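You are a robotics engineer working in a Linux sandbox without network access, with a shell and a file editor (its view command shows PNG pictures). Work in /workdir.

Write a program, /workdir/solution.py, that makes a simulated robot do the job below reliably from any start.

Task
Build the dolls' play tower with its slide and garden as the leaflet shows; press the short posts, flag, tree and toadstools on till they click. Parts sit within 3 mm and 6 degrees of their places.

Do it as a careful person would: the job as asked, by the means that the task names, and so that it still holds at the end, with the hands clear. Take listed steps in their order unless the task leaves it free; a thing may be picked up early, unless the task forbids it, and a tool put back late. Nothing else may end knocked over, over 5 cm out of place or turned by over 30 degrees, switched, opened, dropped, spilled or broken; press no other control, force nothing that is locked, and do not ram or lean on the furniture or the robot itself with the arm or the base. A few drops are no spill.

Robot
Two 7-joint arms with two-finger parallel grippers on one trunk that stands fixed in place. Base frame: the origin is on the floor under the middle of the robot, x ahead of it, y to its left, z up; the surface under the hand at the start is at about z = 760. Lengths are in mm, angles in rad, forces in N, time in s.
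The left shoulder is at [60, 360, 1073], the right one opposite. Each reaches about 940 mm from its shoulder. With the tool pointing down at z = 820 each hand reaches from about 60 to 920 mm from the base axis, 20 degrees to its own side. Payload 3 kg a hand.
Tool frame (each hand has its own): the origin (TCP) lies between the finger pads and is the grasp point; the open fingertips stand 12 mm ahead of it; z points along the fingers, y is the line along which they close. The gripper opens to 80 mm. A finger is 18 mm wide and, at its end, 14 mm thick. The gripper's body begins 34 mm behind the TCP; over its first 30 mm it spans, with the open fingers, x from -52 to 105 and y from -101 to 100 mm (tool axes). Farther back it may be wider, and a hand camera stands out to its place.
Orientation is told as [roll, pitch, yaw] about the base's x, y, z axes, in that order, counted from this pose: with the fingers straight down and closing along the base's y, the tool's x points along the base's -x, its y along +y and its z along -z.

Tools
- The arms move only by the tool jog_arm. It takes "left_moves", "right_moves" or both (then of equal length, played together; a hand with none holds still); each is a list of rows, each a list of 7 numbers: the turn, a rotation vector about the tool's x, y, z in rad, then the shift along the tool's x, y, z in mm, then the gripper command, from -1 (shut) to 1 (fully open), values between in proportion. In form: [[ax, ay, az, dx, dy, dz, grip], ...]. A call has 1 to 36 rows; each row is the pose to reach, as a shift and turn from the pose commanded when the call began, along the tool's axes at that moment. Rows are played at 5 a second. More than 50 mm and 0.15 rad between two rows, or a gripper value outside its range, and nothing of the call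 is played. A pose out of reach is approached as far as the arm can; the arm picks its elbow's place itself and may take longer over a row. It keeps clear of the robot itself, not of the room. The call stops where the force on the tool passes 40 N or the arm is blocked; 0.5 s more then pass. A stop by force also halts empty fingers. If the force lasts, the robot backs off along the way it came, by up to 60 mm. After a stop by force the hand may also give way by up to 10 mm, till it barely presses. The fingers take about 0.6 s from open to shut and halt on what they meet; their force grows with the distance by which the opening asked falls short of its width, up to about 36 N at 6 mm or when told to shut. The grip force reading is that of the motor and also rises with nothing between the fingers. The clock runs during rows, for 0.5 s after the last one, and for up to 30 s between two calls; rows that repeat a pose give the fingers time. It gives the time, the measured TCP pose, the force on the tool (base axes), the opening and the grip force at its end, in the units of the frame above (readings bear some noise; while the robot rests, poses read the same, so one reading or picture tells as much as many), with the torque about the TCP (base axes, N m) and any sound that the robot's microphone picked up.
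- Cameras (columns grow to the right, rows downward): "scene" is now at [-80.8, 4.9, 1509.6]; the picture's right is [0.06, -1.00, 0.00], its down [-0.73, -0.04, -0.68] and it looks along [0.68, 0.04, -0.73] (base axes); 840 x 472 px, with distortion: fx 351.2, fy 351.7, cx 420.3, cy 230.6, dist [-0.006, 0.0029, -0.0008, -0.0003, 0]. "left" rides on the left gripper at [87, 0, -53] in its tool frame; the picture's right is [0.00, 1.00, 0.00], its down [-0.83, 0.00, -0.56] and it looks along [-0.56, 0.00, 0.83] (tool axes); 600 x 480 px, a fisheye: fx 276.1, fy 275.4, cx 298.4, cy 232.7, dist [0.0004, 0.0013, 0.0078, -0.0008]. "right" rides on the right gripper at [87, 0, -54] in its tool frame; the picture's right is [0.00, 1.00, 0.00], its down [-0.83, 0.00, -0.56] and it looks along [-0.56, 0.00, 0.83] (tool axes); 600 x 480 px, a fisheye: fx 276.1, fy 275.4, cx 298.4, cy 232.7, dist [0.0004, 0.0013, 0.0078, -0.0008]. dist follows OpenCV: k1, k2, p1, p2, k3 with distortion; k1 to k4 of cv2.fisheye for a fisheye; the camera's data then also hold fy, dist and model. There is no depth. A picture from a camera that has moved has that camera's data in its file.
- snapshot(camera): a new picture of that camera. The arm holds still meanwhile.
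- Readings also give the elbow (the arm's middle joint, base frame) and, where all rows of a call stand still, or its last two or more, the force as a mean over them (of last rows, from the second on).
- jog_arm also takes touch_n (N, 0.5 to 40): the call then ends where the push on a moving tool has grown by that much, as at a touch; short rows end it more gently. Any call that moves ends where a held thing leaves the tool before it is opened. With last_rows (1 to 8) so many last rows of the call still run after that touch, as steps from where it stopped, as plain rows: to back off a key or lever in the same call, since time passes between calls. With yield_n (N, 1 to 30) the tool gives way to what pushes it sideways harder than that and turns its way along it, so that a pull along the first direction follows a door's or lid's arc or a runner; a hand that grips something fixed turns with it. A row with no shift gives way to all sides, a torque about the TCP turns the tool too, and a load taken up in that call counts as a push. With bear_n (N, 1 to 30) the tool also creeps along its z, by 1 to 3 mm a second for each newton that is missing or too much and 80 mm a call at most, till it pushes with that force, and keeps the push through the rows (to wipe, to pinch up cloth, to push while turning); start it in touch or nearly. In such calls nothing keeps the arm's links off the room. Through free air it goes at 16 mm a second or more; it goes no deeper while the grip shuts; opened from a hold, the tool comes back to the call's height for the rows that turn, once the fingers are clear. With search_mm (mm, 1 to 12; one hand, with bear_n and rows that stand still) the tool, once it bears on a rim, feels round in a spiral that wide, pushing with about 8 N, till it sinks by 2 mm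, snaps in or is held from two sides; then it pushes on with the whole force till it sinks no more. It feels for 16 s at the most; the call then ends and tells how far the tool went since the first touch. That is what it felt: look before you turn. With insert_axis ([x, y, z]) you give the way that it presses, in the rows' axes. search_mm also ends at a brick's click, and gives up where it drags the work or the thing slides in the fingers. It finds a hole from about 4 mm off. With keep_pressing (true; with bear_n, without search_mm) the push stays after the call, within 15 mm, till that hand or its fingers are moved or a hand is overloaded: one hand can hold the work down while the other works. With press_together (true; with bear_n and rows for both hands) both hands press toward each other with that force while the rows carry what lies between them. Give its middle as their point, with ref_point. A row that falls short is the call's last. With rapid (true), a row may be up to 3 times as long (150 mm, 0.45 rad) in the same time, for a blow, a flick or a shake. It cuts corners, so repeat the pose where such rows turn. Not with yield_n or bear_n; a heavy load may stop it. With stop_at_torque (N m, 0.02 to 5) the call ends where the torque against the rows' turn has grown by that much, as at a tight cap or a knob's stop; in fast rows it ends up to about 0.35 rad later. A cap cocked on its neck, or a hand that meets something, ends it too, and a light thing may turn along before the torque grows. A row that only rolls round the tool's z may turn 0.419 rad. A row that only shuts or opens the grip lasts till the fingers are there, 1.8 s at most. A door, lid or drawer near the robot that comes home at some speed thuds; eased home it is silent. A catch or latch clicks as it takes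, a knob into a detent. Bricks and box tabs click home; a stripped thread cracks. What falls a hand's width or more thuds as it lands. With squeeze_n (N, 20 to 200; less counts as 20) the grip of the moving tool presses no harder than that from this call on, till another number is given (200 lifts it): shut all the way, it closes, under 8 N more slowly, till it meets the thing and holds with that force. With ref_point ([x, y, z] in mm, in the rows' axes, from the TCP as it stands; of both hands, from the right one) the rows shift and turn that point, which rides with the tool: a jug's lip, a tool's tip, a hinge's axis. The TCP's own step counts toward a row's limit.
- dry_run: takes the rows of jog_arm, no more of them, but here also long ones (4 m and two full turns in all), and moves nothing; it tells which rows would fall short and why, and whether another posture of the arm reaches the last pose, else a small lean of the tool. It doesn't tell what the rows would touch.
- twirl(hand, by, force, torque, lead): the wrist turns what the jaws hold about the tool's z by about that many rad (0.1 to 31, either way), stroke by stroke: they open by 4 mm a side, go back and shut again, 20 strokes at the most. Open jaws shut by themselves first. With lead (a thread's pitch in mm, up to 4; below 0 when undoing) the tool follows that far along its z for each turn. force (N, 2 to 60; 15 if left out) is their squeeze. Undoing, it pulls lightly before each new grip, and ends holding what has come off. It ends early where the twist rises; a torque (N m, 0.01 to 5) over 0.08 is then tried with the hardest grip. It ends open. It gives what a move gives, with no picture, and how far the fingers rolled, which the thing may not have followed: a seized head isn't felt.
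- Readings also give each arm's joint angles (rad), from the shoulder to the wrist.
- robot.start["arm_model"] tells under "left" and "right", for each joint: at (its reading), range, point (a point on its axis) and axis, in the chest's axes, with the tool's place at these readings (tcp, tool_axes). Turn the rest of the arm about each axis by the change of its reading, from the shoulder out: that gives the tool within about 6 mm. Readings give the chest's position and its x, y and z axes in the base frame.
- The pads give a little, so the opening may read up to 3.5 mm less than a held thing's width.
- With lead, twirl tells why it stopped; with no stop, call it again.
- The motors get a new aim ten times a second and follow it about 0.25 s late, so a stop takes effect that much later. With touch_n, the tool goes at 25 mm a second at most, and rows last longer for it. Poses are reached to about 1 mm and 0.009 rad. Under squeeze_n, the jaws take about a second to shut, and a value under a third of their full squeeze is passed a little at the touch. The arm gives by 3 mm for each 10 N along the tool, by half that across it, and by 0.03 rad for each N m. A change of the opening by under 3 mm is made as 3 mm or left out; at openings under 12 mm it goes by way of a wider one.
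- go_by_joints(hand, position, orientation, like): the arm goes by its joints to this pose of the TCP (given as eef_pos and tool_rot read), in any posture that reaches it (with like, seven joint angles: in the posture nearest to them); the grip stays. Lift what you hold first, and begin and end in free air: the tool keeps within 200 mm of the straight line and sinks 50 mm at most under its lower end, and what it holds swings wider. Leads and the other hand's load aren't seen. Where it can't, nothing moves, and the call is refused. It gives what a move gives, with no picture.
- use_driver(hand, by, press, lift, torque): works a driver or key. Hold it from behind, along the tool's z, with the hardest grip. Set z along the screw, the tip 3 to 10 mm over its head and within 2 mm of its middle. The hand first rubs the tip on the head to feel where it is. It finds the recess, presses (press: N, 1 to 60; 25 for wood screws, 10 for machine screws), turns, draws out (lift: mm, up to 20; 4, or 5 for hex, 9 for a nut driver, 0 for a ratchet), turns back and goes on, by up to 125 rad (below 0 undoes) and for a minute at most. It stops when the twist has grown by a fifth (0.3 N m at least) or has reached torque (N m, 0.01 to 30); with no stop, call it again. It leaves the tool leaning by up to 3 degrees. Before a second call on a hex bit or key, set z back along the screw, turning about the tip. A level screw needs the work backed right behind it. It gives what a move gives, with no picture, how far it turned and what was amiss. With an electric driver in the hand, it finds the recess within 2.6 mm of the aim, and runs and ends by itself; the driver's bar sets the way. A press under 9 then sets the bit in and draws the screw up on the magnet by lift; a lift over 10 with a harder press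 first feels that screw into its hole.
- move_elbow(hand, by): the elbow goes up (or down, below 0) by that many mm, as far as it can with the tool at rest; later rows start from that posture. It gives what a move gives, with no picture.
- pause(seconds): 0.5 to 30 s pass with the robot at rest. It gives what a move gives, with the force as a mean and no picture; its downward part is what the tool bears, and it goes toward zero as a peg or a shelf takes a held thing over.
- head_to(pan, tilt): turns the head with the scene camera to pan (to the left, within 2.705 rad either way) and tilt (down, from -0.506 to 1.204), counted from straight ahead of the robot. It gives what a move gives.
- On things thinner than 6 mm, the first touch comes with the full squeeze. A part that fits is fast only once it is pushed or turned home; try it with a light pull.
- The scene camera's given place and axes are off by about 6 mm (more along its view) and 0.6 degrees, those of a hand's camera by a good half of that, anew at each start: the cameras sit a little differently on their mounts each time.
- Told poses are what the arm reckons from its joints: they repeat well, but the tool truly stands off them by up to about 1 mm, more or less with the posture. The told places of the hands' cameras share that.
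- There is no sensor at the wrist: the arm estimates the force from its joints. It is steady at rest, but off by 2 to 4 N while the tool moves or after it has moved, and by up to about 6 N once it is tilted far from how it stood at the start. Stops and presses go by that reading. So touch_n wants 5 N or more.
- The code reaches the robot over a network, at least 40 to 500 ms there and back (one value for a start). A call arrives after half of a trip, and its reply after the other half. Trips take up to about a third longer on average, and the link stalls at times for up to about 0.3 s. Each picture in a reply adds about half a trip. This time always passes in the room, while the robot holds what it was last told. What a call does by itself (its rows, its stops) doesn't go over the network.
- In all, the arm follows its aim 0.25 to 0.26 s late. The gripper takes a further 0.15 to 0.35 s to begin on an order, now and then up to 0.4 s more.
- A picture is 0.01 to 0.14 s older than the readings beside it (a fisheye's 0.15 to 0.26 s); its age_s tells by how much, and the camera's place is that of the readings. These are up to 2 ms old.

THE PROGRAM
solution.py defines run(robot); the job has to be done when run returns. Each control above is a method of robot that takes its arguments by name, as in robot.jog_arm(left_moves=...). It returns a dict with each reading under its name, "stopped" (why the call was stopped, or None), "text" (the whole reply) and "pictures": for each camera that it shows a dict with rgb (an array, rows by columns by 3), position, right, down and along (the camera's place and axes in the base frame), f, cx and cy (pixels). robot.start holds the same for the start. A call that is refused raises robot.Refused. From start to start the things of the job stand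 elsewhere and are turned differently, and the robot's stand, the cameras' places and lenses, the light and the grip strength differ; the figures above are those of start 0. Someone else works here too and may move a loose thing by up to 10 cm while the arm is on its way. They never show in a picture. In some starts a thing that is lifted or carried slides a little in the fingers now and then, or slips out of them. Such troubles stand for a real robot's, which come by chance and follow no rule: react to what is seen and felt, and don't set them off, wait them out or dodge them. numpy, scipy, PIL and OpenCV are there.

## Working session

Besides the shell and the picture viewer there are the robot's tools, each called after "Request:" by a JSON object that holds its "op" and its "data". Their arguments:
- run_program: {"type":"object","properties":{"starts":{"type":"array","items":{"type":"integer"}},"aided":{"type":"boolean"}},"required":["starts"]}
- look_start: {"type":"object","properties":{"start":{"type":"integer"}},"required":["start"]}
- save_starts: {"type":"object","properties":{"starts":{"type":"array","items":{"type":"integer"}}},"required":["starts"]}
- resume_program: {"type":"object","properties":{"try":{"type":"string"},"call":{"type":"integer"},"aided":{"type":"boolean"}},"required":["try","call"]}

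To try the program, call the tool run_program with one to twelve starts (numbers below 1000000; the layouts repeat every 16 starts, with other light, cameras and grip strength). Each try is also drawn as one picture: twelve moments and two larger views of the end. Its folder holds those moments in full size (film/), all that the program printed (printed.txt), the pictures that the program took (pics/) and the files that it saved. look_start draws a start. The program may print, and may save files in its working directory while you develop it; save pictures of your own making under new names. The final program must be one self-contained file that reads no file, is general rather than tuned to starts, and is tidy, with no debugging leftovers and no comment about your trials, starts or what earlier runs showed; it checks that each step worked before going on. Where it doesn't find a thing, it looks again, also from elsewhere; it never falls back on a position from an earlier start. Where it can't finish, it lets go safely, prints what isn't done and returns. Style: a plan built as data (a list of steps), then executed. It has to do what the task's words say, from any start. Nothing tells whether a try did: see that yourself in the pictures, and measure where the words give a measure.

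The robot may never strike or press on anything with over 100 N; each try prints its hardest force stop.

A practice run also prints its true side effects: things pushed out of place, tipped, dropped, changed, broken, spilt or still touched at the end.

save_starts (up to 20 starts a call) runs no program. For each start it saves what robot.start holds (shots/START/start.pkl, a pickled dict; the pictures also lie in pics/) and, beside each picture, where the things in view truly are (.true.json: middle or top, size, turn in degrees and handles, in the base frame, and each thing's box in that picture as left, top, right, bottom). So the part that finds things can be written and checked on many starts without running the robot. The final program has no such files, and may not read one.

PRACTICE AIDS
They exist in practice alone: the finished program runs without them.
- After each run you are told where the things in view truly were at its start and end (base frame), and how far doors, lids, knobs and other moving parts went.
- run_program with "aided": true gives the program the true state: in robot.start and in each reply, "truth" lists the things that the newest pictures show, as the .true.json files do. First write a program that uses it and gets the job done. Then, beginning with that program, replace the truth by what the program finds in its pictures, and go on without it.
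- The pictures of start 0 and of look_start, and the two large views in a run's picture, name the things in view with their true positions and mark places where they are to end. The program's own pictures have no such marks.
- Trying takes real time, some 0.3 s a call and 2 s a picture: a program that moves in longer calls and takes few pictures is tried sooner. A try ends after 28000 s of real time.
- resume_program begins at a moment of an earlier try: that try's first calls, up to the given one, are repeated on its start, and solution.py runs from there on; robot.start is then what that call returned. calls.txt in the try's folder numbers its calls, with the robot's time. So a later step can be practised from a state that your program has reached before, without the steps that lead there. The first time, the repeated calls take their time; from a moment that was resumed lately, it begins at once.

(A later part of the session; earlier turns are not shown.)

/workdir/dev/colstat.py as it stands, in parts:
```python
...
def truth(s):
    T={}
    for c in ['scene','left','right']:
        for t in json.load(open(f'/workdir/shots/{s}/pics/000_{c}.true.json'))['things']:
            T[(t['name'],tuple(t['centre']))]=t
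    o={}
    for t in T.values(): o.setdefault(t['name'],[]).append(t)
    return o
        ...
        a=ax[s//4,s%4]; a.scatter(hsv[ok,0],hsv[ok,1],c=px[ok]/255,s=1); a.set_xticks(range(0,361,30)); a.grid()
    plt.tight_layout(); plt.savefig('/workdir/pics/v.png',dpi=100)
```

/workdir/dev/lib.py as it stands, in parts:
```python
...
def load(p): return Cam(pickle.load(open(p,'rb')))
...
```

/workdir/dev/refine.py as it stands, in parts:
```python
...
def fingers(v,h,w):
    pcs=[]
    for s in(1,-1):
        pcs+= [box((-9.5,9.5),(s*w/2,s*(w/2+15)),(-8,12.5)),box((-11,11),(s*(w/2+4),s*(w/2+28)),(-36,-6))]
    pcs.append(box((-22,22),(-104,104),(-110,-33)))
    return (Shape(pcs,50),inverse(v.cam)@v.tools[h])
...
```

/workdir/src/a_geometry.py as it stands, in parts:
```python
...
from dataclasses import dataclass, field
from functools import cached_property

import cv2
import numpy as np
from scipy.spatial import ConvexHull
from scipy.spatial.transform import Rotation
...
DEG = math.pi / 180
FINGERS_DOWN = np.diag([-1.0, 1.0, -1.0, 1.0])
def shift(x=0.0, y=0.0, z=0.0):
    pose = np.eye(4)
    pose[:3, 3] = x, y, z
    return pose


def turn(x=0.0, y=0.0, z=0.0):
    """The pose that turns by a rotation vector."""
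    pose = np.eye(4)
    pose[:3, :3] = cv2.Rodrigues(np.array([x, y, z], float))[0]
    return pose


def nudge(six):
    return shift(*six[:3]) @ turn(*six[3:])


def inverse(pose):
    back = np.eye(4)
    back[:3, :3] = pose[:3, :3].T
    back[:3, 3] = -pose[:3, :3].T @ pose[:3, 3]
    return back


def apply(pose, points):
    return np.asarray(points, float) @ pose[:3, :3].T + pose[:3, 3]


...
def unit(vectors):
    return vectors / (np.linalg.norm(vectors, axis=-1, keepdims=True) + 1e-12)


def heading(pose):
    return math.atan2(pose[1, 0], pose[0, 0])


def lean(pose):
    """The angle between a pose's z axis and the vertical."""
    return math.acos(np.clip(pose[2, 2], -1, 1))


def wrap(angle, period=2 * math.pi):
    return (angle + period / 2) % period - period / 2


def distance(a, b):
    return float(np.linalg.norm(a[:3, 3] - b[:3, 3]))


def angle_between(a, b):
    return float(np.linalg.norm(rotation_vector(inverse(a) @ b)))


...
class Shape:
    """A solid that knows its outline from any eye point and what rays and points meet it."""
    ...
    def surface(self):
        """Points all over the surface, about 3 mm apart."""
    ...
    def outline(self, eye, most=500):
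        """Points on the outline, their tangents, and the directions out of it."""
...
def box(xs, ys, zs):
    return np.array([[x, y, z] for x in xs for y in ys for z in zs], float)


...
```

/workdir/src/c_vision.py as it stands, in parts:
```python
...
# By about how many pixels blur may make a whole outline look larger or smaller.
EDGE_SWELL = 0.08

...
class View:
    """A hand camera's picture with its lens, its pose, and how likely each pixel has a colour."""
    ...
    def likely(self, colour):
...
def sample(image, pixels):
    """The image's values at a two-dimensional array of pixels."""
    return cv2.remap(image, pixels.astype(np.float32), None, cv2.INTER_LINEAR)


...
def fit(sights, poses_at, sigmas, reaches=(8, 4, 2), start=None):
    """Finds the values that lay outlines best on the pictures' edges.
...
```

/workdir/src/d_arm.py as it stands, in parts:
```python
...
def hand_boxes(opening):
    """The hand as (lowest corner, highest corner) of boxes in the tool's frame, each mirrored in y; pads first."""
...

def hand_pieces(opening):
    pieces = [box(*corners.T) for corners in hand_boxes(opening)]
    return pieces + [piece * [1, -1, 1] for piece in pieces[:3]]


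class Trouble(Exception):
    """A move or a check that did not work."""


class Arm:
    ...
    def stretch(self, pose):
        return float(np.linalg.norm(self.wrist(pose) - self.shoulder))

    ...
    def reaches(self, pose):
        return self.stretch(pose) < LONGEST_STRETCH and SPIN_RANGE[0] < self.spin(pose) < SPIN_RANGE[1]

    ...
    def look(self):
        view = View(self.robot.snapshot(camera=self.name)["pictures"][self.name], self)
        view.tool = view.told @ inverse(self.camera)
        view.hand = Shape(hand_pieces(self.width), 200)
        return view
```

```bash
cd /workdir && sed -i 's/^EDGE_SWELL = 0.08/EDGE_SWELL = 0.25/' src/c_vision.py && sed -i 's/from scipy.spatial import ConvexHull/from scipy.spatial import ConvexHull, cKDTree/' src/a_geometry.py && cat >> src/c_vision.py <<'E'
def likely_cells(views, kind, cells, step):
    """Marks the cells of a level grid where the views show a patch of the kind's colour that is not too large."""
    radius = kind.solid.radius / step
    near, large = (np.ones((2 * int(size * radius) + 1,) * 2, np.uint8) for size in (0.45, 1.1))
    votes, voters = 0, 0
    for view in views:
        pixels = view.pixels(apply(inverse(view.pose), cells))
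        shown = sample(view.open_part, pixels)
        patch = (sample(view.likely(kind.colour), pixels) * shown > 0.5).astype(np.uint8)
        votes = votes + cv2.dilate(cv2.morphologyEx(patch, cv2.MORPH_TOPHAT, large), near) * shown
        voters = voters + shown
    return votes > np.maximum(0.6 * voters, 0.5)


def outline_scores(views, kind, pose, offsets, width):
    """How well the kind's outline parts its colour from the rest, at a pose shifted by each of the offsets."""
    shape = kind.looks[0][0]
    total, weight = 0, 0.3
    for view in views:
        in_camera = inverse(view.pose) @ pose
        shifts = offsets @ view.pose[:3, :3]
        middles = apply(in_camera, shape.middle) + shifts
        shown = sample(view.open_part, view.pixels(middles)[None])[0]
        points, _, outward = shape.outline(inverse(in_camera)[:3, 3], 40)
        if not shown.any() or not len(points):
            continue
        aside = outward * max(width, 1.5 * np.linalg.norm(middles[0]) / view.focal[0])
        pixels = view.pixels((apply(in_camera, np.vstack([points - aside, points + aside])) + shifts[:, None]).astype(np.float32))
        inner, outer = np.hsplit(sample(view.likely(kind.colour), pixels), 2)
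        open_part = sample(view.open_part, pixels[:, len(points):])
        total = total + ((inner - outer) * open_part).mean(1) * shown
        weight = weight + open_part.mean(1) * shown
    return total / weight + np.zeros(len(offsets))


def guesses(views, kind, rest, floor, allowed):
    """Lists (score, pose) where the kind may lie in a resting pose; floor and allowed are functions of points."""
    middle = apply(rest, kind.looks[0][0].middle)
    step = float(np.clip(kind.solid.radius / 16, 2.5, 8))
    cells = np.stack(np.meshgrid(np.arange(250, 1050, step), np.arange(-700, 700, step), 0.0, indexing="ij"), -1)[:, :, 0]
    cells[..., 2] = floor(cells) + middle[2]
    cells = cells[likely_cells(views, kind, cells, step) & allowed(cells)]
    folds = kind.folds if lean(rest) < 0.1 else 1
    yaws = np.arange(0, 2 * math.pi / folds, min(1.8 * step / kind.solid.radius, 0.3)) if folds else [0.0]
    tiles = np.unique(cells[:, :2] // (14 * step), axis=0, return_inverse=True)[1].ravel()
    found = []
    for tile in np.unique(tiles):
        spots = cells[tiles == tile]
        for yaw in yaws:
            pose = shift(*spots.mean(0)) @ turn(z=yaw) @ shift(*-middle) @ rest
            offsets = spots - spots.mean(0)
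            scores = outline_scores(views, kind, pose, offsets, step)
            found.append((float(scores.max()), shift(*offsets[scores.argmax()]) @ pose))
    return found


E
cat > src/e_table.py <<'E'
# ---------------------------------------------------------------------------
# What lies on the table, as far as the pictures have shown it
# ---------------------------------------------------------------------------

GOOD_SHARE = 0.45
LYING = (6, 6, 1.0, 0.003, 0.003, 0.12)


@dataclass(eq=False)
class Thing:
    kind: Kind
    pose: np.ndarray
    seen_from: float = math.inf       # the distance of the camera that gave the pose
    step: Step = None                 # the step that built it in
    lost: bool = False

    @property
    def middle(self):
        return apply(self.pose, self.kind.solid.middle)

    def outside(self, points):
        """How far the points lie beside the thing's outline on the table; below 0 within it."""
        return (np.abs(apply(inverse(self.pose), points)[..., :2]) - self.kind.solid.high[:2]).max(-1)


def varied(kind, pose, values):
    """The pose, shifted and turned about the kind's middle along the axes in which it is given."""
    middle = apply(pose, kind.solid.middle)
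    return shift(*middle) @ nudge(values) @ shift(*-middle) @ pose


def offset_between(kind, pose, other):
    """The distance and the angle between two poses of a kind, leaving out the turns that do not change it."""
    gap = float(np.linalg.norm(apply(pose, kind.solid.middle) - apply(other, kind.solid.middle)))
    if not kind.folds:
        return gap, lean(inverse(pose) @ other)
    return gap, min(angle_between(pose @ alike, other) for alike in kind.turns)


class Table:
    def __init__(self):
        self.height = 760.0
        self.plate = None
        self.trays, self.parts = [], []

    @property
    def things(self):
        return self.parts + [self.plate] * (self.plate is not None)

    def floor(self, points):
        """The height of the table, tray or plate under the points."""
        heights = np.full(points.shape[:-1], self.height)
        for tray in self.trays:
            heights[tray.outside(points) < 0] = self.height + TRAY_FLOOR
        if self.plate:
            heights[self.plate.outside(points) < 0] = self.height + PLATE_TOP
        return heights

    def beyond_work(self, points):
        """How far the points lie beside or behind the trays and the plate, where other people's things stand."""
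        bases = self.trays + [self.plate]
        gaps = np.min([base.outside(points) for base in bases], axis=0)
        front = min(apply(base.pose, base.kind.solid.corners)[:, 0].min() for base in bases)
        return np.minimum(gaps, points[..., 0] - front)

    def obstacles(self, without=None):
        """Points all over the things that the hand and its load must keep clear of."""
        clouds = [apply(thing.pose, thing.kind.solid.surface) for thing in self.parts if thing is not without]
        if self.plate:
            clouds.append(apply(self.plate.pose, PLATE.solid.surface[PLATE.solid.surface[:, 2] > PLATE_TOP + 1]))
        clouds += [apply(tray.pose, TRAY_RIM.surface) for tray in self.trays]
        return np.vstack(clouds + [[0, 0, 0]]).astype(np.float32)

    def blockers(self, view, kind, pose, without=None):
        """The hand and the things that may hide a part of the kind at this pose, in the camera's frame."""
        to_camera = inverse(view.pose)
        target = apply(to_camera @ pose, kind.solid.middle)
        found = [(view.hand, to_camera @ view.tool)]
        for thing in self.parts:
            middle, radius = apply(to_camera, thing.middle), thing.kind.solid.radius
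            along = np.clip(middle @ unit(target), 0, np.linalg.norm(target))
            if thing is not without and np.linalg.norm(middle - along * unit(target)) < radius + kind.solid.radius:
                found.append((thing.kind.solid, to_camera @ thing.pose))
        return found

    def sights(self, views, kind, pose, without=None):
        """What there is to fit of a kind at about this pose."""
        looks = kind.looks + [(PLATE_HOLES, "dark")] * (kind is PLATE)
        return [(view, shape, colour, blockers) for view in views
                for blockers in [self.blockers(view, kind, pose, without)] for shape, colour in looks]

    def fitted(self, views, kind, pose, sigmas=LYING, reaches=(6, 3, 2), without=None):
        """The pose near the given one that the views show, and how well they do."""
        sights = self.sights(views, kind, pose, without)
        to_cameras = [inverse(sight[0].pose) for sight in sights]

        def poses_at(values):
            moved = varied(kind, pose, values)
            return [to_camera @ moved for to_camera in to_cameras]

        result = fit(sights, poses_at, sigmas, reaches)
        return varied(kind, pose, result.values), result

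    def overlaps(self, kind, pose, without=None):
        """Whether a kind at this pose would be in the same place as a known thing."""
        points = apply(pose, kind.solid.surface[::5])
        middle = apply(pose, kind.solid.middle)
        for thing in self.trays if kind is TRAY else self.parts:
            apart = np.linalg.norm(thing.middle - middle)
            if thing is without or apart > thing.kind.solid.radius + kind.solid.radius:
                continue
            if apart < 10 or (thing.kind.solid.gap(apply(inverse(thing.pose), points)) < -1).mean() > 0.03:
                return True
        return False

    def search(self, views, kind, allowed, rests=None, without=None):
        """Yields the poses at which the views show the kind, best guess first; allowed picks the places to try."""
        floor = self.floor if kind not in (TRAY, PLATE) else lambda points: self.height
        found = [guess for rest in rests or [shift(z=kind.raised)] for guess in guesses(views, kind, rest, floor, allowed)]
        found.sort(key=lambda guess: -guess[0])
        tried = []
        while found and found[0][0] > 0.15 and len(tried) < 10:
            place = apply(found[0][1], kind.solid.middle)
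            here = [np.linalg.norm(apply(pose, kind.solid.middle) - place) < 0.6 * kind.solid.radius for _, pose in found]
            rivals = []
            for (score, pose), near in zip(found, here):
                if near and score > 0.6 * found[0][0] and len(rivals) < 4:
                    if all(offset_between(kind, pose, rival)[1] > 0.45 for rival in rivals):
                        rivals.append(pose)
            found = [guess for guess, near in zip(found, here) if not near]
            tried.append(place)
            fits = [self.fitted(views, kind, pose, reaches=(8, 5, 3, 2), without=without) for pose in rivals]
            pose, result = max(fits, key=lambda pair: pair[1].matched * pair[1].share)
            if result.share > GOOD_SHARE and result.matched > 25 and not self.overlaps(kind, pose, without):
                yield pose, result

    def on_trays(self, points):
        return np.any([tray.outside(points) < 5 for tray in self.trays] + [np.zeros(points.shape[:-1], bool)], axis=0)

    def move_plate(self, pose):
        """Takes a new pose of the plate, with what is built on it."""
        for part in self.parts:
            if part.step:
                part.pose = pose @ inverse(self.plate.pose) @ part.pose
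        self.plate.pose = pose


def anywhere(points):
    return np.ones(points.shape[:-1], bool)


def around(place, radius):
    return lambda points: np.linalg.norm(points[..., :2] - place[:2], axis=-1) < radius


E
cat > dev/core.py <<'E'
import glob,pickle,sys,os,json,time
for _f in sorted(glob.glob('/workdir/src/[a-y]_*.py')):
    exec(compile(open(_f).read(),_f,'exec'))
class FakeRobot:
    class Refused(Exception): pass
    def __init__(s,start): s.start=start
def save(name,rgb):
    if rgb.dtype!=np.uint8: rgb=(np.clip(rgb,0,1)*255).astype(np.uint8)
    cv2.imwrite('/workdir/pics/'+name+'.png',np.ascontiguousarray(rgb[...,::-1]))
def overlay(view,items,k=4,pad=14,size=None,flip=True,whole=False):
    """items: (shape, pose in camera frame)"""
    px=np.vstack([view.pixels(apply(T,s.outline(inverse(T)[:3,3],2000)[0])) for s,T in items]+[np.zeros((0,2))])
    px=px[(np.abs(px)<2000).all(1)]
    if whole or not len(px): lo=np.zeros(2);hi=view.size
    else: lo=np.maximum(px.min(0)-pad,0).astype(int); hi=np.minimum(px.max(0)+pad,view.size).astype(int)
    if size:
        k=min(size[0]/(hi-lo)[0],size[1]/(hi-lo)[1]); c=(lo+hi)/2; W,H=size
    else:
        c=(lo+hi)/2; W,H=((hi-lo)*k).astype(int)
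    M=np.array([[k,0,W/2-k*c[0]],[0,k,H/2-k*c[1]]])
    if flip: M=np.array([[-k,0,W/2+k*c[0]],[0,-k,H/2+k*c[1]]])
    im=(np.clip(cv2.warpAffine(view.rgb,M,(int(W),int(H)),flags=cv2.INTER_CUBIC),0,1)*255).astype(np.uint8)
    for u in px@M[:,:2].T+M[:,2]:
        cv2.circle(im,(int(round(u[0]*16)),int(round(u[1]*16))),14 if k>1.6 else 6,(255,255,0),-1,cv2.LINE_AA,4)
    return im
def ortho(view,cam,o,ex,ey,w,h,res=5,step=10,grid=True):
    u=(np.arange(int(w*res))+.5)/res-w/2; v=h/2-(np.arange(int(h*res))+.5)/res
    P=np.asarray(o,float)+u[None,:,None]*np.asarray(ex,float)+v[:,None,None]*np.asarray(ey,float)
    im=(np.clip(cv2.remap(view.rgb,view.pixels(apply(inverse(cam),P)).astype(np.float32),None,cv2.INTER_CUBIC),0,1)*255).astype(np.uint8)
    if grid:
      for k in range(-60,61):
        x=int(round((k*step+w/2)*res-.5)); y=int(round((h/2-k*step)*res-.5))
        if 0<=x<im.shape[1]:
            im[::4,x]=(255,255,255) if k else (0,0,255); cv2.putText(im,str(k*step),(x+2,12),0,.4,(0,0,0),1)
        if 0<=y<im.shape[0]:
            im[y,::4]=(255,255,255) if k else (0,0,255); cv2.putText(im,str(k*step),(2,y-2),0,.4,(0,0,0),1)
    return im
def tile(ims,cols):
    H=max(i.shape[0] for i in ims); W=max(i.shape[1] for i in ims)
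    ims=[np.pad(i,((0,H-i.shape[0]),(0,W-i.shape[1]),(0,0))) for i in ims]
    ims+= [np.zeros_like(ims[0])]*(-len(ims)%cols)
    return np.vstack([np.hstack(ims[i:i+cols]) for i in range(0,len(ims),cols)])
def truth(s):
    T={}
    for c in ['scene','left','right']:
        for t in json.load(open(f'/workdir/shots/{s}/pics/000_{c}.true.json'))['things']:
            T[(t['name'],tuple(t['centre']))]=t
    o={}
    for t in T.values(): o.setdefault(t['name'],[]).append(t)
    return o
np.set_printoptions(precision=2,suppress=True,linewidth=160)
E
cat > dev/t4.py <<'E'
from core import *
ims=[]
for s in map(int,sys.argv[1:]):
    st=pickle.load(open(f'/workdir/shots/{s}/start.pkl','rb')); R=FakeRobot(st); V=[]
    for h in('left','right'):
        a=Arm(R,h); v=View(st['pictures'][h],a); v.tool=a.pose; v.hand=Shape(hand_pieces(80),200); V.append(v)
    T=Table(); t=time.time()
    for p,r in T.search(V,PLATE,anywhere):
        T.plate=Thing(PLATE,p); print(s,'plate',p[:3,3],heading(p)/DEG,r.share); break
    for p,r in T.search(V,TRAY,anywhere):
        T.trays.append(Thing(TRAY,p)); print('  tray',p[:3,3],heading(p)/DEG,r.share)
    print(time.time()-t)
    for k,n in KIT:
        t=time.time(); out=[]
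        for p,r in T.search(V,k,T.on_trays):
            T.parts.append(Thing(k,p)); out.append((round(r.share,2),round(r.matched)))
        print('  ',k.name,out,round(time.time()-t,1))
    for v in V: ims.append(overlay(v,[(t.kind.looks[0][0],inverse(v.pose)@t.pose) for t in T.things+T.trays],size=(750,600),whole=True))
save('v',tile(ims,2))
E
cd dev && python t4.py 0 5
```

```text
0.10527920722961426
   roof [] 0.0
   deck [] 0.0
   slide [] 0.0
   ladder [] 0.0
   crown [] 0.1
   sandpit [] 0.0
   short post [] 0.0
   tall post [] 0.0
   toadstool [] 0.0
   trunk [] 0.0
   flag [] 0.0
   railing [] 0.0
0.06124544143676758
   roof [] 0.0
   deck [] 0.0
   slide [] 0.0
   ladder [] 0.0
   crown [] 0.0
   sandpit [] 0.0
   short post [] 0.0
   tall post [] 0.0
   toadstool [] 0.0
   trunk [] 0.0
   flag [] 0.0
   railing [] 0.0
```

View /workdir/pics/v.png

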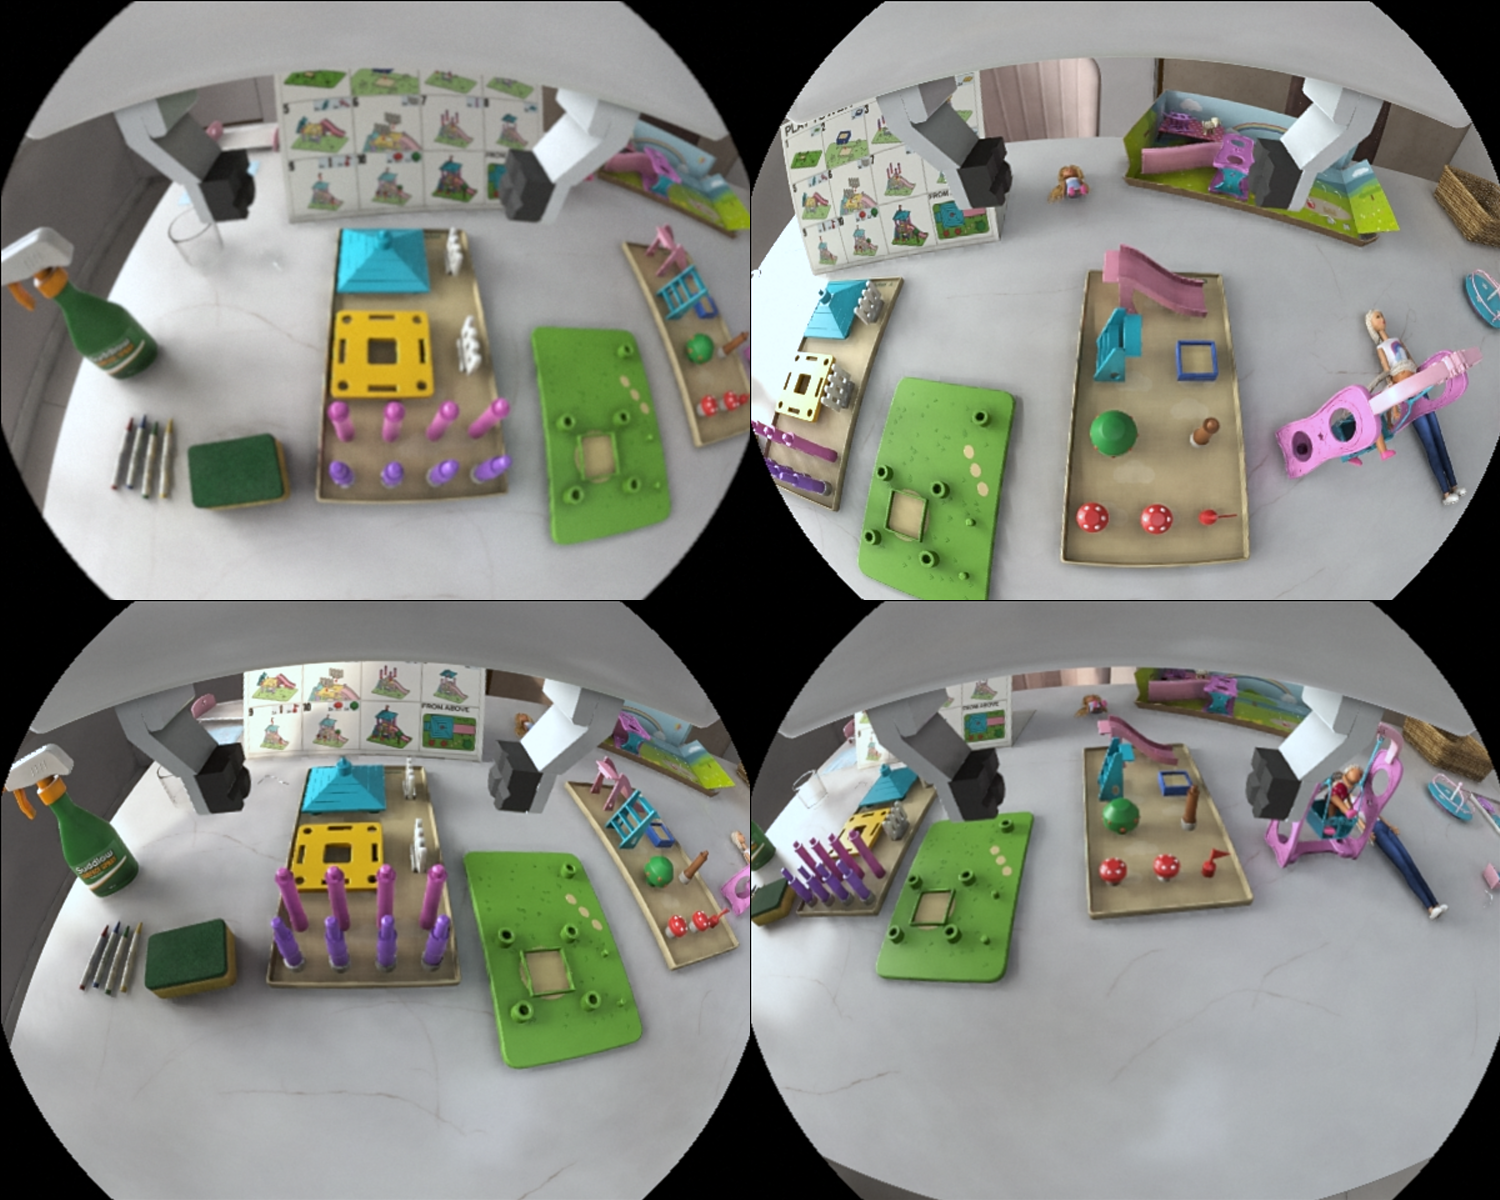

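```bash
cd /workdir && python - <<'E'
s=open('src/d_arm.py').read()
a=s.index('def hand_pieces'); b=s.index('class Trouble')
s=s[:a]+'''def hand_in_view(opening):
    """The fingers and the palm, which hide a part of each picture."""
    pieces = [box(*corners.T) for corners in hand_boxes(opening)[:4]]
    return Shape(pieces + [piece * [1, -1, 1] for piece in pieces[:3]], 200)


'''+s[b:]
s=s.replace("Shape(hand_pieces(self.width), 200)","hand_in_view(self.width)")
open('src/d_arm.py','w').write(s)
E
cd dev && sed -i 's/Shape(hand_pieces(80),200)/hand_in_view(80)/' t4.py && python t4.py 0 5
```

```text
0 plate [547.49 107.82 759.82] -3.4264463501271263 0.7051692620045871
  tray [ 671.53 -144.08  759.65] 178.58487512611617 0.7349780728646376
  tray [662.15 337.55 760.38] -179.9290313010207 0.6571363558954494
  tray [ 504.04 -139.95  759.69] 178.59660784053375 0.6716839655115414
  tray [535.62 337.47 760.24] -179.97642277039293 0.5550085197338848
22.692580461502075
   roof [(np.float64(0.61), 252)] 1.0
   deck [] 0.4
   slide [(np.float64(0.54), 142)] 3.6
   ladder [(np.float64(0.59), 257)] 3.4
   crown [(np.float64(0.66), 122)] 0.2
   sandpit [(np.float64(0.82), 138)] 0.3
   short post [(np.float64(0.77), 48), (np.float64(0.9), 58), (np.float64(0.7), 48), (np.float64(0.72), 76)] 0.2
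   tall post [(np.float64(0.91), 78), (np.float64(0.76), 76), (np.float64(0.57), 77), (np.float64(0.58), 112)] 0.2
   toadstool [(np.float64(0.65), 60), (np.float64(0.55), 65)] 0.2
   trunk [(np.float64(0.61), 69)] 0.2
   flag [(np.float64(0.71), 41)] 1.1
   railing [(np.float64(0.47), 133)] 5.8
5 plate [631.36 -25.56 758.24] 2.170913694080847 0.7148200939488788
  tray [ 767.11 -270.12  758.72] 6.104101898945499 0.738942604671313
20.565744638442993
   roof [] 0.4
   deck [] 0.0
   slide [] 1.9
   ladder [(np.float64(0.71), 273)] 1.8
   crown [(np.float64(0.5), 83)] 0.1
   sandpit [] 0.3
   short post [] 0.1
   tall post [] 0.1
   toadstool [(np.float64(0.5), 56), (np.float64(0.51), 55)] 0.1
   trunk [(np.float64(0.58), 92)] 0.1
   flag [(np.float64(0.52), 67)] 1.0
   railing [] 3.2
```

```bash
cd /workdir && python - <<'E'
s=open('src/c_vision.py').read()
s=s.replace('''def likely_cells(''','''def level_grid(step):
    """Points at z = 0 all over the part of the table that the arms may reach."""
    return np.stack(np.meshgrid(np.arange(250, 1050, step), np.arange(-700, 700, step), 0.0, indexing="ij"), -1)[:, :, 0]


def flat_guesses(views, kind, floor):
    """Lists (score, pose) where a large flat rectangle of the kind's colour may lie."""
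    step, half = 5.0, kind.looks[0][0].high
    cells = level_grid(step) + UP * (floor + half[2])
    votes, voters = 0, 0.2
    for view in views:
        pixels = view.pixels(apply(inverse(view.pose), cells))
        shown = sample(view.open_part, pixels)
        votes, voters = votes + sample(view.likely(kind.colour), pixels) * shown, voters + shown
    span = np.arange(-46, 47) * step
    window = np.stack(np.meshgrid(span, span, 0.0, indexing="ij"), -1)[:, :, 0]
    yaws = np.arange(0, math.pi, 3 * DEG)
    scores = []
    for yaw in yaws:
        outside = (np.abs(apply(turn(z=-yaw), window)[..., :2]) - half[:2]).max(-1)
        within, band = outside < 0, (outside > 3) & (outside < 18)
        scores.append(cv2.filter2D(votes / voters, -1, within / within.sum() - band / band.sum(), borderType=cv2.BORDER_CONSTANT))
    best, best_yaw = np.max(scores, axis=0), yaws[np.argmax(scores, axis=0)]
    peaks = np.argwhere((best == cv2.dilate(best, np.ones((25, 25), np.uint8))) & (best > 0.15))
    return [(float(best[i, j]), shift(*cells[i, j, :2], floor) @ turn(z=best_yaw[i, j] + flip))
            for i, j in peaks for flip in (0, math.pi)[:2 // kind.folds]]


def likely_cells(''')
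s=s.replace('''    cells = np.stack(np.meshgrid(np.arange(250, 1050, step), np.arange(-700, 700, step), 0.0, indexing="ij"), -1)[:, :, 0]
    cells[..., 2]''','''    cells = level_grid(step)
    cells[..., 2]''')
s=s.replace("inverse(in_camera)[:3, 3], 40)","inverse(in_camera)[:3, 3], 30)")
open('src/c_vision.py','w').write(s)
s=open('src/e_table.py').read()
s=s.replace('''        floor = self.floor if kind not in (TRAY, PLATE) else lambda points: self.height
        found = [guess for rest in rests or [shift(z=kind.raised)] for guess in guesses(views, kind, rest, floor, allowed)]
''','''        if kind in (TRAY, PLATE):
            found = flat_guesses(views, kind, self.height)
        else:
            found = [guess for rest in rests or [shift(z=kind.raised)] for guess in guesses(views, kind, rest, self.floor, allowed)]
''')
s=s.replace("def search(self, views, kind, allowed, rests=None","def search(self, views, kind, allowed=None, rests=None")
open('src/e_table.py','w').write(s)
E
cd dev && sed -i 's/out.append((round(r.share,2),round(r.matched)))/out.append((round(float(r.share),2),round(r.matched)))/' t4.py && cat > t5.py <<'E'
from core import *
for s in range(16):
    st=pickle.load(open(f'/workdir/shots/{s}/start.pkl','rb')); R=FakeRobot(st); V=[]
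    for h in('left','right'):
        a=Arm(R,h); v=View(st['pictures'][h],a); v.tool=a.pose; v.hand=hand_in_view(80); V.append(v)
    T=Table(); t=time.time(); tr=truth(s); pl=tr['tower lawn plate'][0]
    for p,r in T.search(V,PLATE):
        print(s,'plate',p[:2,3]-pl['centre'][:2],round(wrap(heading(p)/DEG-pl['yaw'],360),1),round(r.share,2),end=' | ')
    for p,r in T.search(V,TRAY):
        T.trays.append(Thing(TRAY,p)); ref=tr['tower deck' if p[1,3]>0 else 'toy sandpit'][0]['centre']; print('tray',(p[:2,3]-ref[:2]).round(),round(r.share,2),end=' | ')
    print(round(time.time()-t,1))
E
python t5.py
```

```text
0 plate [-3.37  0.34] -0.4 0.73 | tray [ 24. -30.] 0.66 | tray [-32.  45.] 0.73 | 0.7
1 plate [-3.48 -2.4 ] -0.4 0.86 | tray [-46.  42.] 0.75 | tray [ 21. -38.] 0.56 | 0.6
2 plate [-0.88 -1.56] 0.3 0.91 | tray [-45.  41.] 0.77 | tray [ 26. -34.] 0.62 | 0.6
3 plate [-0.13 -1.1 ] 0.5 0.81 | tray [ 22. -33.] 0.55 | tray [-43.  42.] 0.7 | 0.6
4 plate [-3.88  0.05] 0.2 0.85 | tray [ 19. -34.] 0.59 | tray [-44.  45.] 0.72 | 0.6
5 plate [1.36 0.45] 0.2 0.72 | tray [-52.  40.] 0.74 | 0.6
6 plate [-2.19  1.89] 0.7 0.85 | tray [ 22. -34.] 0.64 | tray [-43.  48.] 0.66 | 0.6
7 plate [ 2.86 -5.27] -0.0 0.71 | tray [-44.  36.] 0.75 | 0.5
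8 plate [ 3.5  -2.23] -0.9 0.64 | tray [ 23. -32.] 0.59 | tray [-38.  42.] 0.55 | 0.6
9 plate [ 1.12 -2.19] 0.2 0.68 | tray [ 25. -32.] 0.54 | tray [-46.  42.] 0.65 | 0.6
10 plate [ 1.52 -4.84] 0.0 0.66 | tray [-39.  41.] 0.77 | tray [ 31. -36.] 0.53 | 0.6
11 plate [-8.92 -3.06] -0.2 0.76 | tray [-50.  42.] 0.82 | tray [ 14. -34.] 0.59 | 0.6
12 plate [ 1.93 -0.49] 0.2 0.74 | tray [-44.  46.] 0.76 | tray [ 21. -33.] 0.5 | 0.6
13 plate [-2.67 -7.43] -0.8 0.72 | tray [-47.  41.] 0.59 | tray [ 22. -38.] 0.61 | 0.6
14 plate [-2.58 -3.24] 1.7 0.63 | tray [ 21. -36.] 0.45 | tray [-51.  41.] 0.53 | 0.6
15 plate [-0.85 -5.66] 0.4 0.52 | tray [-37.  47.] 0.55 | 0.6
```

```bash
cd /workdir && python - <<'E'
s=open('src/e_table.py').read()
s=s.replace("if result.share > GOOD_SHARE and result.matched > 25 and","if result.share > (0.3 if kind is TRAY else GOOD_SHARE) and result.matched > 25 and")
open('src/e_table.py','w').write(s)
s=open('src/a_geometry.py').read()
s=s.replace("from functools import cached_property\n","from functools import cache, cached_property\n")
open('src/a_geometry.py','w').write(s)
E
cat > src/f_planner.py <<'E'
# ---------------------------------------------------------------------------
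# Choosing grips and ways
# ---------------------------------------------------------------------------

# The least gap that each of the hand's boxes keeps from other things.
BOX_GAPS = np.array([1.5, 2, 2, 3, 4, 4, 5, 5, 6, 8], np.float32)
FOREARM_RADIUS = 70.0
GREATEST_LEAN = 62 * DEG
TILTS = [0] + [sign * tilt for tilt in [*range(8, 65, 8), *range(75, 166, 15)] for sign in (1, -1)] + [180]
CANT = 13 * DEG


def box_gaps(boxes, points):
    """The distance from each box, mirrored in y, to the nearest of the points."""
    points = points[(points[:, 2] < 45) & (np.abs(points[:, :2]) < 145).all(1)]
    x, y, z = points[:, 0], np.abs(points[:, 1]), points[:, 2]
    squares = sum(np.maximum(np.maximum(boxes[:, 0, k, None] - along, along - boxes[:, 1, k, None]), 0) ** 2
                  for k, along in enumerate((x, y, z)))
    return np.sqrt(squares.min(1, initial=900))


def in_frame(pose, points):
    return (points - pose[:3, 3].astype(np.float32)) @ pose[:3, :3].astype(np.float32)


@cache
def swept_boxes(opening):
    """The hand's boxes with all the room that they pass through on the way in along the fingers."""
    boxes = hand_boxes(opening)
    boxes[:, 0, 2] = -400
    return boxes


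@cache
def hand_corners(opening):
    corners = np.array([box(*corners.T) for corners in hand_boxes(opening)])
    return np.concatenate([corners, corners * [1, -1, 1]], axis=1)


@dataclass(eq=False)
class Grip:
    pinch: Pinch
    tool: np.ndarray          # in the part's frame
    cost: float

    @property
    def opening(self):
        return max(self.pinch.width + 11, 15.0)


@cache
def grips(kind):
    """The ways in which the hand fits round a kind of part, simplest first."""
    found = []
    for pinch in kind.pinches:
        for yaw in pinch.yaws:
            for tilt in TILTS:
                for rank, back in enumerate(pinch.backs):
                    tool = shift(*pinch.point) @ turn(z=yaw * DEG) @ turn(y=tilt * DEG) @ FINGERS_DOWN @ shift(z=-back)
                    grip = Grip(pinch, tool, pinch.cost + 0.6 * rank + min((tilt / 25) ** 2, 2 + abs(tilt) / 20))
                    points = in_frame(tool, kind.solid.surface.astype(np.float32))
                    if (box_gaps(swept_boxes(grip.opening), points).min() > 1
                            and box_gaps(hand_boxes(pinch.width + 1)[1:], points).min() > 0.5):
                        found.append(grip)
    return sorted(found, key=lambda grip: grip.cost)


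@dataclass
class Reach:
    """One hand's way to hold a part where it lies, or where it is to lie."""
    arm: Arm
    grip: Grip
    part: np.ndarray
    tool: np.ndarray
    cost: float


class Planner:
    """Judges poses and ways of the hands among the things on the table, apart from the one that is handled."""

    def __init__(self, table, handled=None, refused=()):
        self.table, self.refused = table, refused
        self.points = table.obstacles(handled)

    def room(self, arm, pose, opening, swept=False):
        """By how much the hand and forearm stay clear of things and of the surface, beyond the least gaps."""
        boxes = swept_boxes(opening) if swept else hand_boxes(opening)
        corners = apply(pose, hand_corners(opening))
        above = (corners[..., 2] - self.table.floor(corners)).min(1) - BOX_GAPS
        if above[0] < 0:
            return float(above[0])
        room = min((box_gaps(boxes, in_frame(pose, self.points)) - BOX_GAPS).min(), above[2:].min())
        forearm = arm.forearm(pose)
        high = self.points[self.points[:, 2] > forearm[:, 2].min() - FOREARM_RADIUS - 30]
        gaps = np.linalg.norm(high[:, None] - forearm, axis=2)
        return float(min(room, gaps.min(initial=forearm[:, 2].min() - self.table.height - 30) - FOREARM_RADIUS))

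    def overhang(self, pose, opening):
        """How far the hand stands out low over the part of the table where other things are."""
        corners = apply(pose, hand_corners(opening)).reshape(-1, 3)
        lowness = np.clip((self.table.height + 230 - corners[:, 2]) / 80, 0, 1)
        return float(max((self.table.beyond_work(corners) * lowness).max(), 0))

    def strain(self, arm, pose, opening, lift):
        """How awkward a pose is from which the hand rises straight by lift; infinite if it can't be taken."""
        raised = shift(z=lift) @ pose
        if pose[2, 2] > -math.cos(GREATEST_LEAN) or not (arm.reaches(pose) and arm.reaches(raised)):
            return math.inf
        if any(arm is other and distance(pose, bad) < 15 and angle_between(pose, bad) < 0.2 for other, bad in self.refused):
            return math.inf
        room = self.room(arm, pose, opening, swept=True)
        if room < 0 or self.room(arm, raised, opening, swept=True) < 0:
            return math.inf
        spin = arm.spin(pose)
        to_stop = min(spin - SPIN_RANGE[0], SPIN_RANGE[1] - spin)
        return ((max(7 - room, 0) / 4) ** 2 + (max(arm.stretch(raised) - 660, 0) / 35) ** 2 + max(1 - to_stop / 0.4, 0) ** 2
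                + 0.05 * abs(spin) + (max(self.overhang(pose, opening) - 10, 0) / 20) ** 2)

    def reach(self, arm, grip, kind, pose, lift, taking=False):
        """The least awkward way to hold a part at a pose with this grip, or None."""
        cants = (0, CANT, -CANT) if taking and grip.pinch.cants else (0,)
        best = None
        for alike in kind.turns:
            for cant in cants:
                tool = pose @ alike @ grip.tool @ turn(x=cant)
                cost = self.strain(arm, tool, grip.opening, lift) + 3 * (cant != 0)
                if cost < (best.cost if best else math.inf):
                    best = Reach(arm, grip, pose @ alike, tool, cost)
        return best

    def transfer(self, arms, kind, source, target, lift, bound=math.inf):
        """The best (cost, take, put) that bring a part from one pose to another in one grip, or None."""
        best = None
        for grip in grips(kind):
            for arm in arms:
                if grip.cost < bound:
                    take = self.reach(arm, grip, kind, source, 15, taking=True)
                    put = take and grip.cost + take.cost < bound and self.reach(arm, grip, kind, target, lift)
                    if put and grip.cost + take.cost + put.cost < bound:
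                        bound = grip.cost + take.cost + put.cost
                        best = bound, take, put
        return best


E
cat > dev/synth.py <<'E'
from core import *
def synth(s):
    tr=truth(s); T=Table()
    def P(t,flip=0,dx=0): return shift(t['centre'][0],t['centre'][1],t['foot_top_z'][0])@turn(z=t['yaw']*DEG+flip)@shift(dx)
    T.plate=Thing(PLATE,P(tr['tower lawn plate'][0]))
    d=P(tr['tower deck'][0])@turn(z=np.pi/2); sp=P(tr['toy sandpit'][0])@turn(z=np.pi/2); d[2,3]=sp[2,3]=760
    T.trays=[Thing(TRAY,d@shift(23,-30)),Thing(TRAY,sp@shift(-42,45))]
    add=lambda k,p:T.parts.append(Thing(k,p))
    add(DECK,d@shift(z=12)); add(ROOF,d@shift(138,-2,4)); add(RAILING,d@shift(0,-94,5)); add(RAILING,d@shift(138,-94,5))
    for y in(36,-8,-52,-96): add(SHORT_POST,d@shift(-133,y,5)); add(TALL_POST,d@shift(-88,y,4))
    add(SANDPIT,sp@shift(z=4)); add(LADDER,P(tr['toy ladder'][0],np.pi,-1.8)); add(SLIDE,P(tr['slide chute'][0]))
    add(TRUNK,sp@shift(-90,2,5)); add(CROWN,sp@shift(-89,91,4)); add(FLAG,sp@shift(-175,-2.5,4)@turn(z=-np.pi/2))
    add(TOADSTOOL,sp@shift(-175,48,4)); add(TOADSTOOL,sp@shift(-175,106,4))
    st=pickle.load(open(f'/workdir/shots/{s}/start.pkl','rb')); R=FakeRobot(st)
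    return T,[Arm(R,'left'),Arm(R,'right')]
def tilt_of(g): return round(math.degrees(math.atan2(g.tool[2,0],-g.tool[2,2])))
if __name__=='__main__':
  for s in map(int,sys.argv[1:]):
    T,arms=synth(s); print('start',s,T.plate.pose[:2,3],round(heading(T.plate.pose)/DEG))
    for st in PLAN:
        t=time.time(); best=None
        for p in T.parts:
            if p.kind is st.kind and not p.step:
                pl=Planner(T,p); r=pl.transfer(arms,p.kind,p.pose,T.plate.pose@st.seat,st.travel+8,best[0] if best else math.inf)
                if r: best=r+(p,pl)
                last=p
        if best:
            c,a,b,p,pl=best; g=a.grip
            print(f' {st.name:13s}{a.arm.name[0]} c{c:5.1f} tilt{tilt_of(g):4d} g{g.cost:4.1f} | '+' | '.join(f'c{r.cost:4.1f} spin{r.arm.spin(r.tool)/DEG:5.0f} str{r.arm.stretch(r.tool):4.0f} room{pl.room(r.arm,r.tool,g.opening,True):5.1f} ov{pl.overhang(r.tool,g.opening):3.0f}' for r in(a,b)),f'{time.time()-t:.1f}s')
        else: p=last; print(' ',st.name,'NONE',f'{time.time()-t:.1f}s')
        p.step=st; p.pose=T.plate.pose@st.seat
E
cd dev && time python synth.py 0 1
```

```text
start 0 [542. 108.] -3
 sandpit      r c 18.5 tilt  24 g 2.3 | c13.3 spin   93 str 568 room  2.0 ov 78 | c 2.8 spin   45 str 650 room  1.2 ov 27 1.1s
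 short post 1 l c  0.5 tilt  -8 g 0.1 | c 0.4 spin   45 str 349 room  7.2 ov 22 | c 0.0 spin  -16 str 372 room 22.0 ov  5 3.1s
 short post 2 l c  2.1 tilt -16 g 1.0 | c 1.0 spin   43 str 322 room  6.0 ov 29 | c 0.1 spin   76 str 344 room 17.4 ov 15 2.9s
 short post 3 l c  3.4 tilt   0 g 1.2 | c 2.2 spin -135 str 359 room  3.1 ov 31 | c 0.0 spin  -34 str 467 room 18.0 ov 12 2.2s
 short post 4 l c  4.3 tilt   0 g 1.2 | c 3.0 spin   54 str 361 room  2.1 ov 34 | c 0.1 spin  -72 str 437 room 12.0 ov 14 1.3s
 deck         l c  0.6 tilt   0 g 0.0 | c 0.5 spin -177 str 498 room  5.6 ov 17 | c 0.2 spin  -67 str 444 room 22.0 ov 17 0.1s
 ladder       r c  0.8 tilt   0 g 0.0 | c 0.1 spin  -67 str 613 room  7.6 ov 12 | c 0.7 spin -124 str 536 room  4.1 ov 15 0.2s
 slide        r c  5.1 tilt   0 g 3.6 | c 1.1 spin  -70 str 667 room 22.0 ov 31 | c 0.4 spin -135 str 604 room  6.2 ov 20 0.3s
 railing 1    l c  2.0 tilt   0 g 0.0 | c 0.1 spin -172 str 501 room 15.5 ov  8 | c 1.9 spin   28 str 431 room 14.4 ov 37 0.1s
 railing 2    l c  5.4 tilt   0 g 3.6 | c 1.8 spin  -83 str 636 room 22.0 ov 36 | c 0.1 spin  -71 str 396 room  8.4 ov  7 0.1s
 tall post 1  l c  0.6 tilt   8 g 0.4 | c 0.2 spin  -43 str 424 room  9.3 ov 18 | c 0.0 spin  -14 str 427 room 22.0 ov  1 1.9s
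 tall post 2  l c  0.4 tilt   8 g 0.1 | c 0.3 spin   47 str 425 room 12.4 ov 20 | c 0.0 spin   -8 str 392 room  8.5 ov 14 1.6s
 tall post 3  l c  0.3 tilt   0 g 0.0 | c 0.2 spin -155 str 411 room 12.3 ov 17 | c 0.0 spin  -34 str 467 room 14.3 ov  3 1.0s
 tall post 4  l c  1.3 tilt   0 g 0.0 | c 1.3 spin   85 str 406 room 22.0 ov 32 | c 0.0 spin  -42 str 436 room  8.5 ov 10 0.8s
 roof         l c  0.6 tilt -16 g 0.4 | c 0.2 spin   50 str 593 room 22.0 ov 18 | c 0.0 spin  -23 str 367 room 22.0 ov  3 0.4s
 trunk        r c  2.2 tilt   8 g 0.1 | c 1.2 spin  105 str 488 room 22.0 ov 18 | c 0.9 spin   23 str 645 room 14.9 ov 29 2.8s
 flag         l c  2.1 tilt   0 g 0.0 | c 1.2 spin  -42 str 639 room 16.3 ov 31 | c 1.0 spin   24 str 428 room  3.1 ov -0 0.5s
 toadstool 1  r c  5.2 tilt -24 g 1.5 | c 0.9 spin -144 str 509 room  6.1 ov 27 | c 2.8 spin  -35 str 429 room  3.0 ov 37 9.6s
 toadstool 2  r c  5.3 tilt -24 g 1.5 | c 1.5 spin  -57 str 419 room  7.9 ov 34 | c 2.2 spin  -57 str 482 room  4.4 ov 37 4.3s
 crown        r c  0.5 tilt   0 g 0.0 | c 0.1 spin  -64 str 533 room 22.0 ov  9 | c 0.4 spin   24 str 616 room 12.5 ov 22 0.8s
start 1 [692. -23.] -167
 sandpit      r c 18.5 tilt  24 g 2.3 | c13.1 spin   82 str 621 room  2.0 ov 78 | c 3.1 spin  -69 str 694 room  1.2 ov 16 0.7s
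 short post 1 l c  3.5 tilt  -8 g 0.1 | c 2.5 spin   69 str 428 room  8.7 ov 41 | c 0.9 spin   10 str 672 room 22.0 ov 28 6.4s
 short post 2 r c  3.2 tilt -24 g 0.9 | c 2.2 spin   26 str 605 room  6.2 ov 39 | c 0.1 spin   12 str 622 room  6.6 ov 16 4.7s
 short post 3 r c  2.3 tilt  32 g 1.6 | c 0.2 spin -129 str 636 room  6.0 ov  2 | c 0.5 spin   93 str 613 room  8.3 ov 18 2.5s
 short post 4 l c  1.0 tilt -16 g 0.4 | c 0.4 spin   25 str 365 room  4.7 ov 15 | c 0.2 spin    3 str 644 room  8.7 ov 19 0.5s
 deck         l c  1.5 tilt   0 g 0.0 | c 0.4 spin -170 str 555 room  5.6 ov 17 | c 1.1 spin   42 str 671 room 22.0 ov 30 0.1s
 ladder       r c  4.8 tilt  -8 g 0.7 | c 0.1 spin  -83 str 618 room 10.0 ov  4 | c 4.0 spin   12 str 699 room  3.9 ov 40 0.2s
 slide        r c  5.2 tilt -16 g 3.4 | c 1.4 spin  -87 str 680 room 22.0 ov 30 | c 0.4 spin   18 str 548 room  5.9 ov 22 0.1s
 railing 1    l c  3.0 tilt  16 g 0.4 | c 0.3 spin   14 str 624 room 13.3 ov 21 | c 2.2 spin -135 str 624 room 12.2 ov 39 0.1s
 railing 2    l c  1.3 tilt -24 g 0.9 | c 0.2 spin   17 str 631 room 10.3 ov 19 | c 0.2 spin   53 str 671 room 11.4 ov 14 0.0s
 tall post 1  l c  0.6 tilt  -8 g 0.1 | c 0.0 spin  -49 str 450 room  6.9 ov  3 | c 0.4 spin   10 str 670 room 17.5 ov 21 2.1s
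 tall post 2  r c  0.9 tilt  -8 g 0.1 | c 0.6 spin   33 str 645 room  9.7 ov 26 | c 0.1 spin   10 str 664 room  6.4 ov 16 2.4s
 tall post 3  l c  0.1 tilt   0 g 0.0 | c 0.1 spin   69 str 459 room 12.9 ov 10 | c 0.1 spin   -2 str 638 room 17.0 ov 15 0.7s
 tall post 4  l c  0.5 tilt  -8 g 0.1 | c 0.3 spin   53 str 437 room 22.0 ov 21 | c 0.1 spin    3 str 666 room  8.9 ov 12 0.3s
 roof         l c  0.6 tilt -16 g 0.4 | c 0.2 spin   57 str 650 room 22.0 ov 18 | c 0.0 spin   -2 str 642 room 22.0 ov -0 0.2s
 trunk        r c  0.6 tilt -16 g 0.4 | c 0.1 spin   85 str 517 room 15.3 ov -0 | c 0.1 spin  -10 str 510 room 10.8 ov 14 0.5s
 flag         r c  1.6 tilt   0 g 0.0 | c 0.3 spin   93 str 445 room 16.3 ov 11 | c 1.2 spin -167 str 670 room  3.1 ov -0 0.2s
 toadstool 1  l c  8.5 tilt -24 g 1.5 | c 0.3 spin    9 str 657 room 10.8 ov 21 | c 6.6 spin  -64 str 639 room  2.9 ov 57 7.2s
 toadstool 2  l c  6.7 tilt -24 g 0.9 | c 0.5 spin  -33 str 621 room  9.0 ov 24 | c 5.3 spin  -62 str 591 room  2.9 ov 51 4.2s
 crown        r c  0.6 tilt -16 g 0.4 | c 0.1 spin  -71 str 519 room 19.3 ov -0 | c 0.1 spin  -10 str 505 room 11.5 ov 17 0.6s
real	1m9.589s
user	1m9.380s
sys	0m0.108s
```

```bash
cd /workdir/dev && cat > t6.py <<'E'
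from synth import *
for k,_ in KIT:
    print(k.name,len(grips(k)),[(g.pinch.point,tilt_of(g),round(g.cost,1)) for g in grips(k)[:4]])
ims=[]
for s in range(16):
    im=cv2.imread(f'/workdir/shots/{s}/pics/000_right.png')[40:400,:,::-1]; im=cv2.resize(im[::-1,::-1],None,fx=.75,fy=.75,interpolation=cv2.INTER_AREA); cv2.putText(im,str(s),(5,25),0,.8,(255,255,0),2); ims.append(im)
save('v',tile(ims,4))
E
python t6.py
```

```text
roof 164 [((0, 0, 45), 0, 0.0), ((0, 0, 45), 0, 0.0), ((0, 0, 45), 0, 0.0), ((0, 0, 45), 0, 0.0)]
deck 56 [((0, 34, 4), 0, 0.0), ((0, 34, 4), 0, 0.0), ((0, 34, 4), 8, 0.1), ((0, 34, 4), -8, 0.1)]
slide 120 [((-28, 0, 63), 0, 0.0), ((-28, 0, 63), 0, 0.0), ((-28, 0, 63), 8, 0.1), ((-28, 0, 63), -8, 0.1)]
ladder 192 [((-2, 0, 58), 0, 0.0), ((-2, 0, 58), 0, 0.0), ((-2, 0, 58), 8, 0.1), ((-2, 0, 58), -8, 0.1)]
crown 64 [((0, 0, 24), 0, 0.0), ((0, 0, 24), 8, 0.1), ((0, 0, 24), -8, 0.1), ((0, 0, 24), 16, 0.4)]
sandpit 320 [((0, 0, 13), 0, 0.0), ((0, 0, 13), 8, 0.1), ((0, 0, 13), -8, 0.1), ((-6, 0, 13), 0, 0.4)]
short post 81 [((0, 0, 50), 0, 0.0), ((0, 0, 50), 8, 0.1), ((0, 0, 50), -8, 0.1), ((0, 0, 50), 16, 0.4)]
tall post 79 [((0, 0, 62), 0, 0.0), ((0, 0, 62), 8, 0.1), ((0, 0, 62), -8, 0.1), ((0, 0, 70), 0, 0.3)]
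toadstool 64 [((0, 0, 19), 0, 0.0), ((0, 0, 19), 8, 0.1), ((0, 0, 19), -8, 0.1), ((0, 0, 19), 16, 0.4)]
trunk 59 [((0, 0, 42), 0, 0.0), ((0, 0, 42), 8, 0.1), ((0, 0, 42), -8, 0.1), ((0, 0, 42), 16, 0.4)]
flag 680 [((0, 0, 9), 0, 0.0), ((0, 0, 9), 0, 0.0), ((0, 0, 9), 8, 0.1), ((0, 0, 9), -8, 0.1)]
railing 96 [((0, 0, 32), 0, 0.0), ((0, 0, 32), 8, 0.1), ((0, 0, 32), -8, 0.1), ((0, 0, 32), 16, 0.4)]
```

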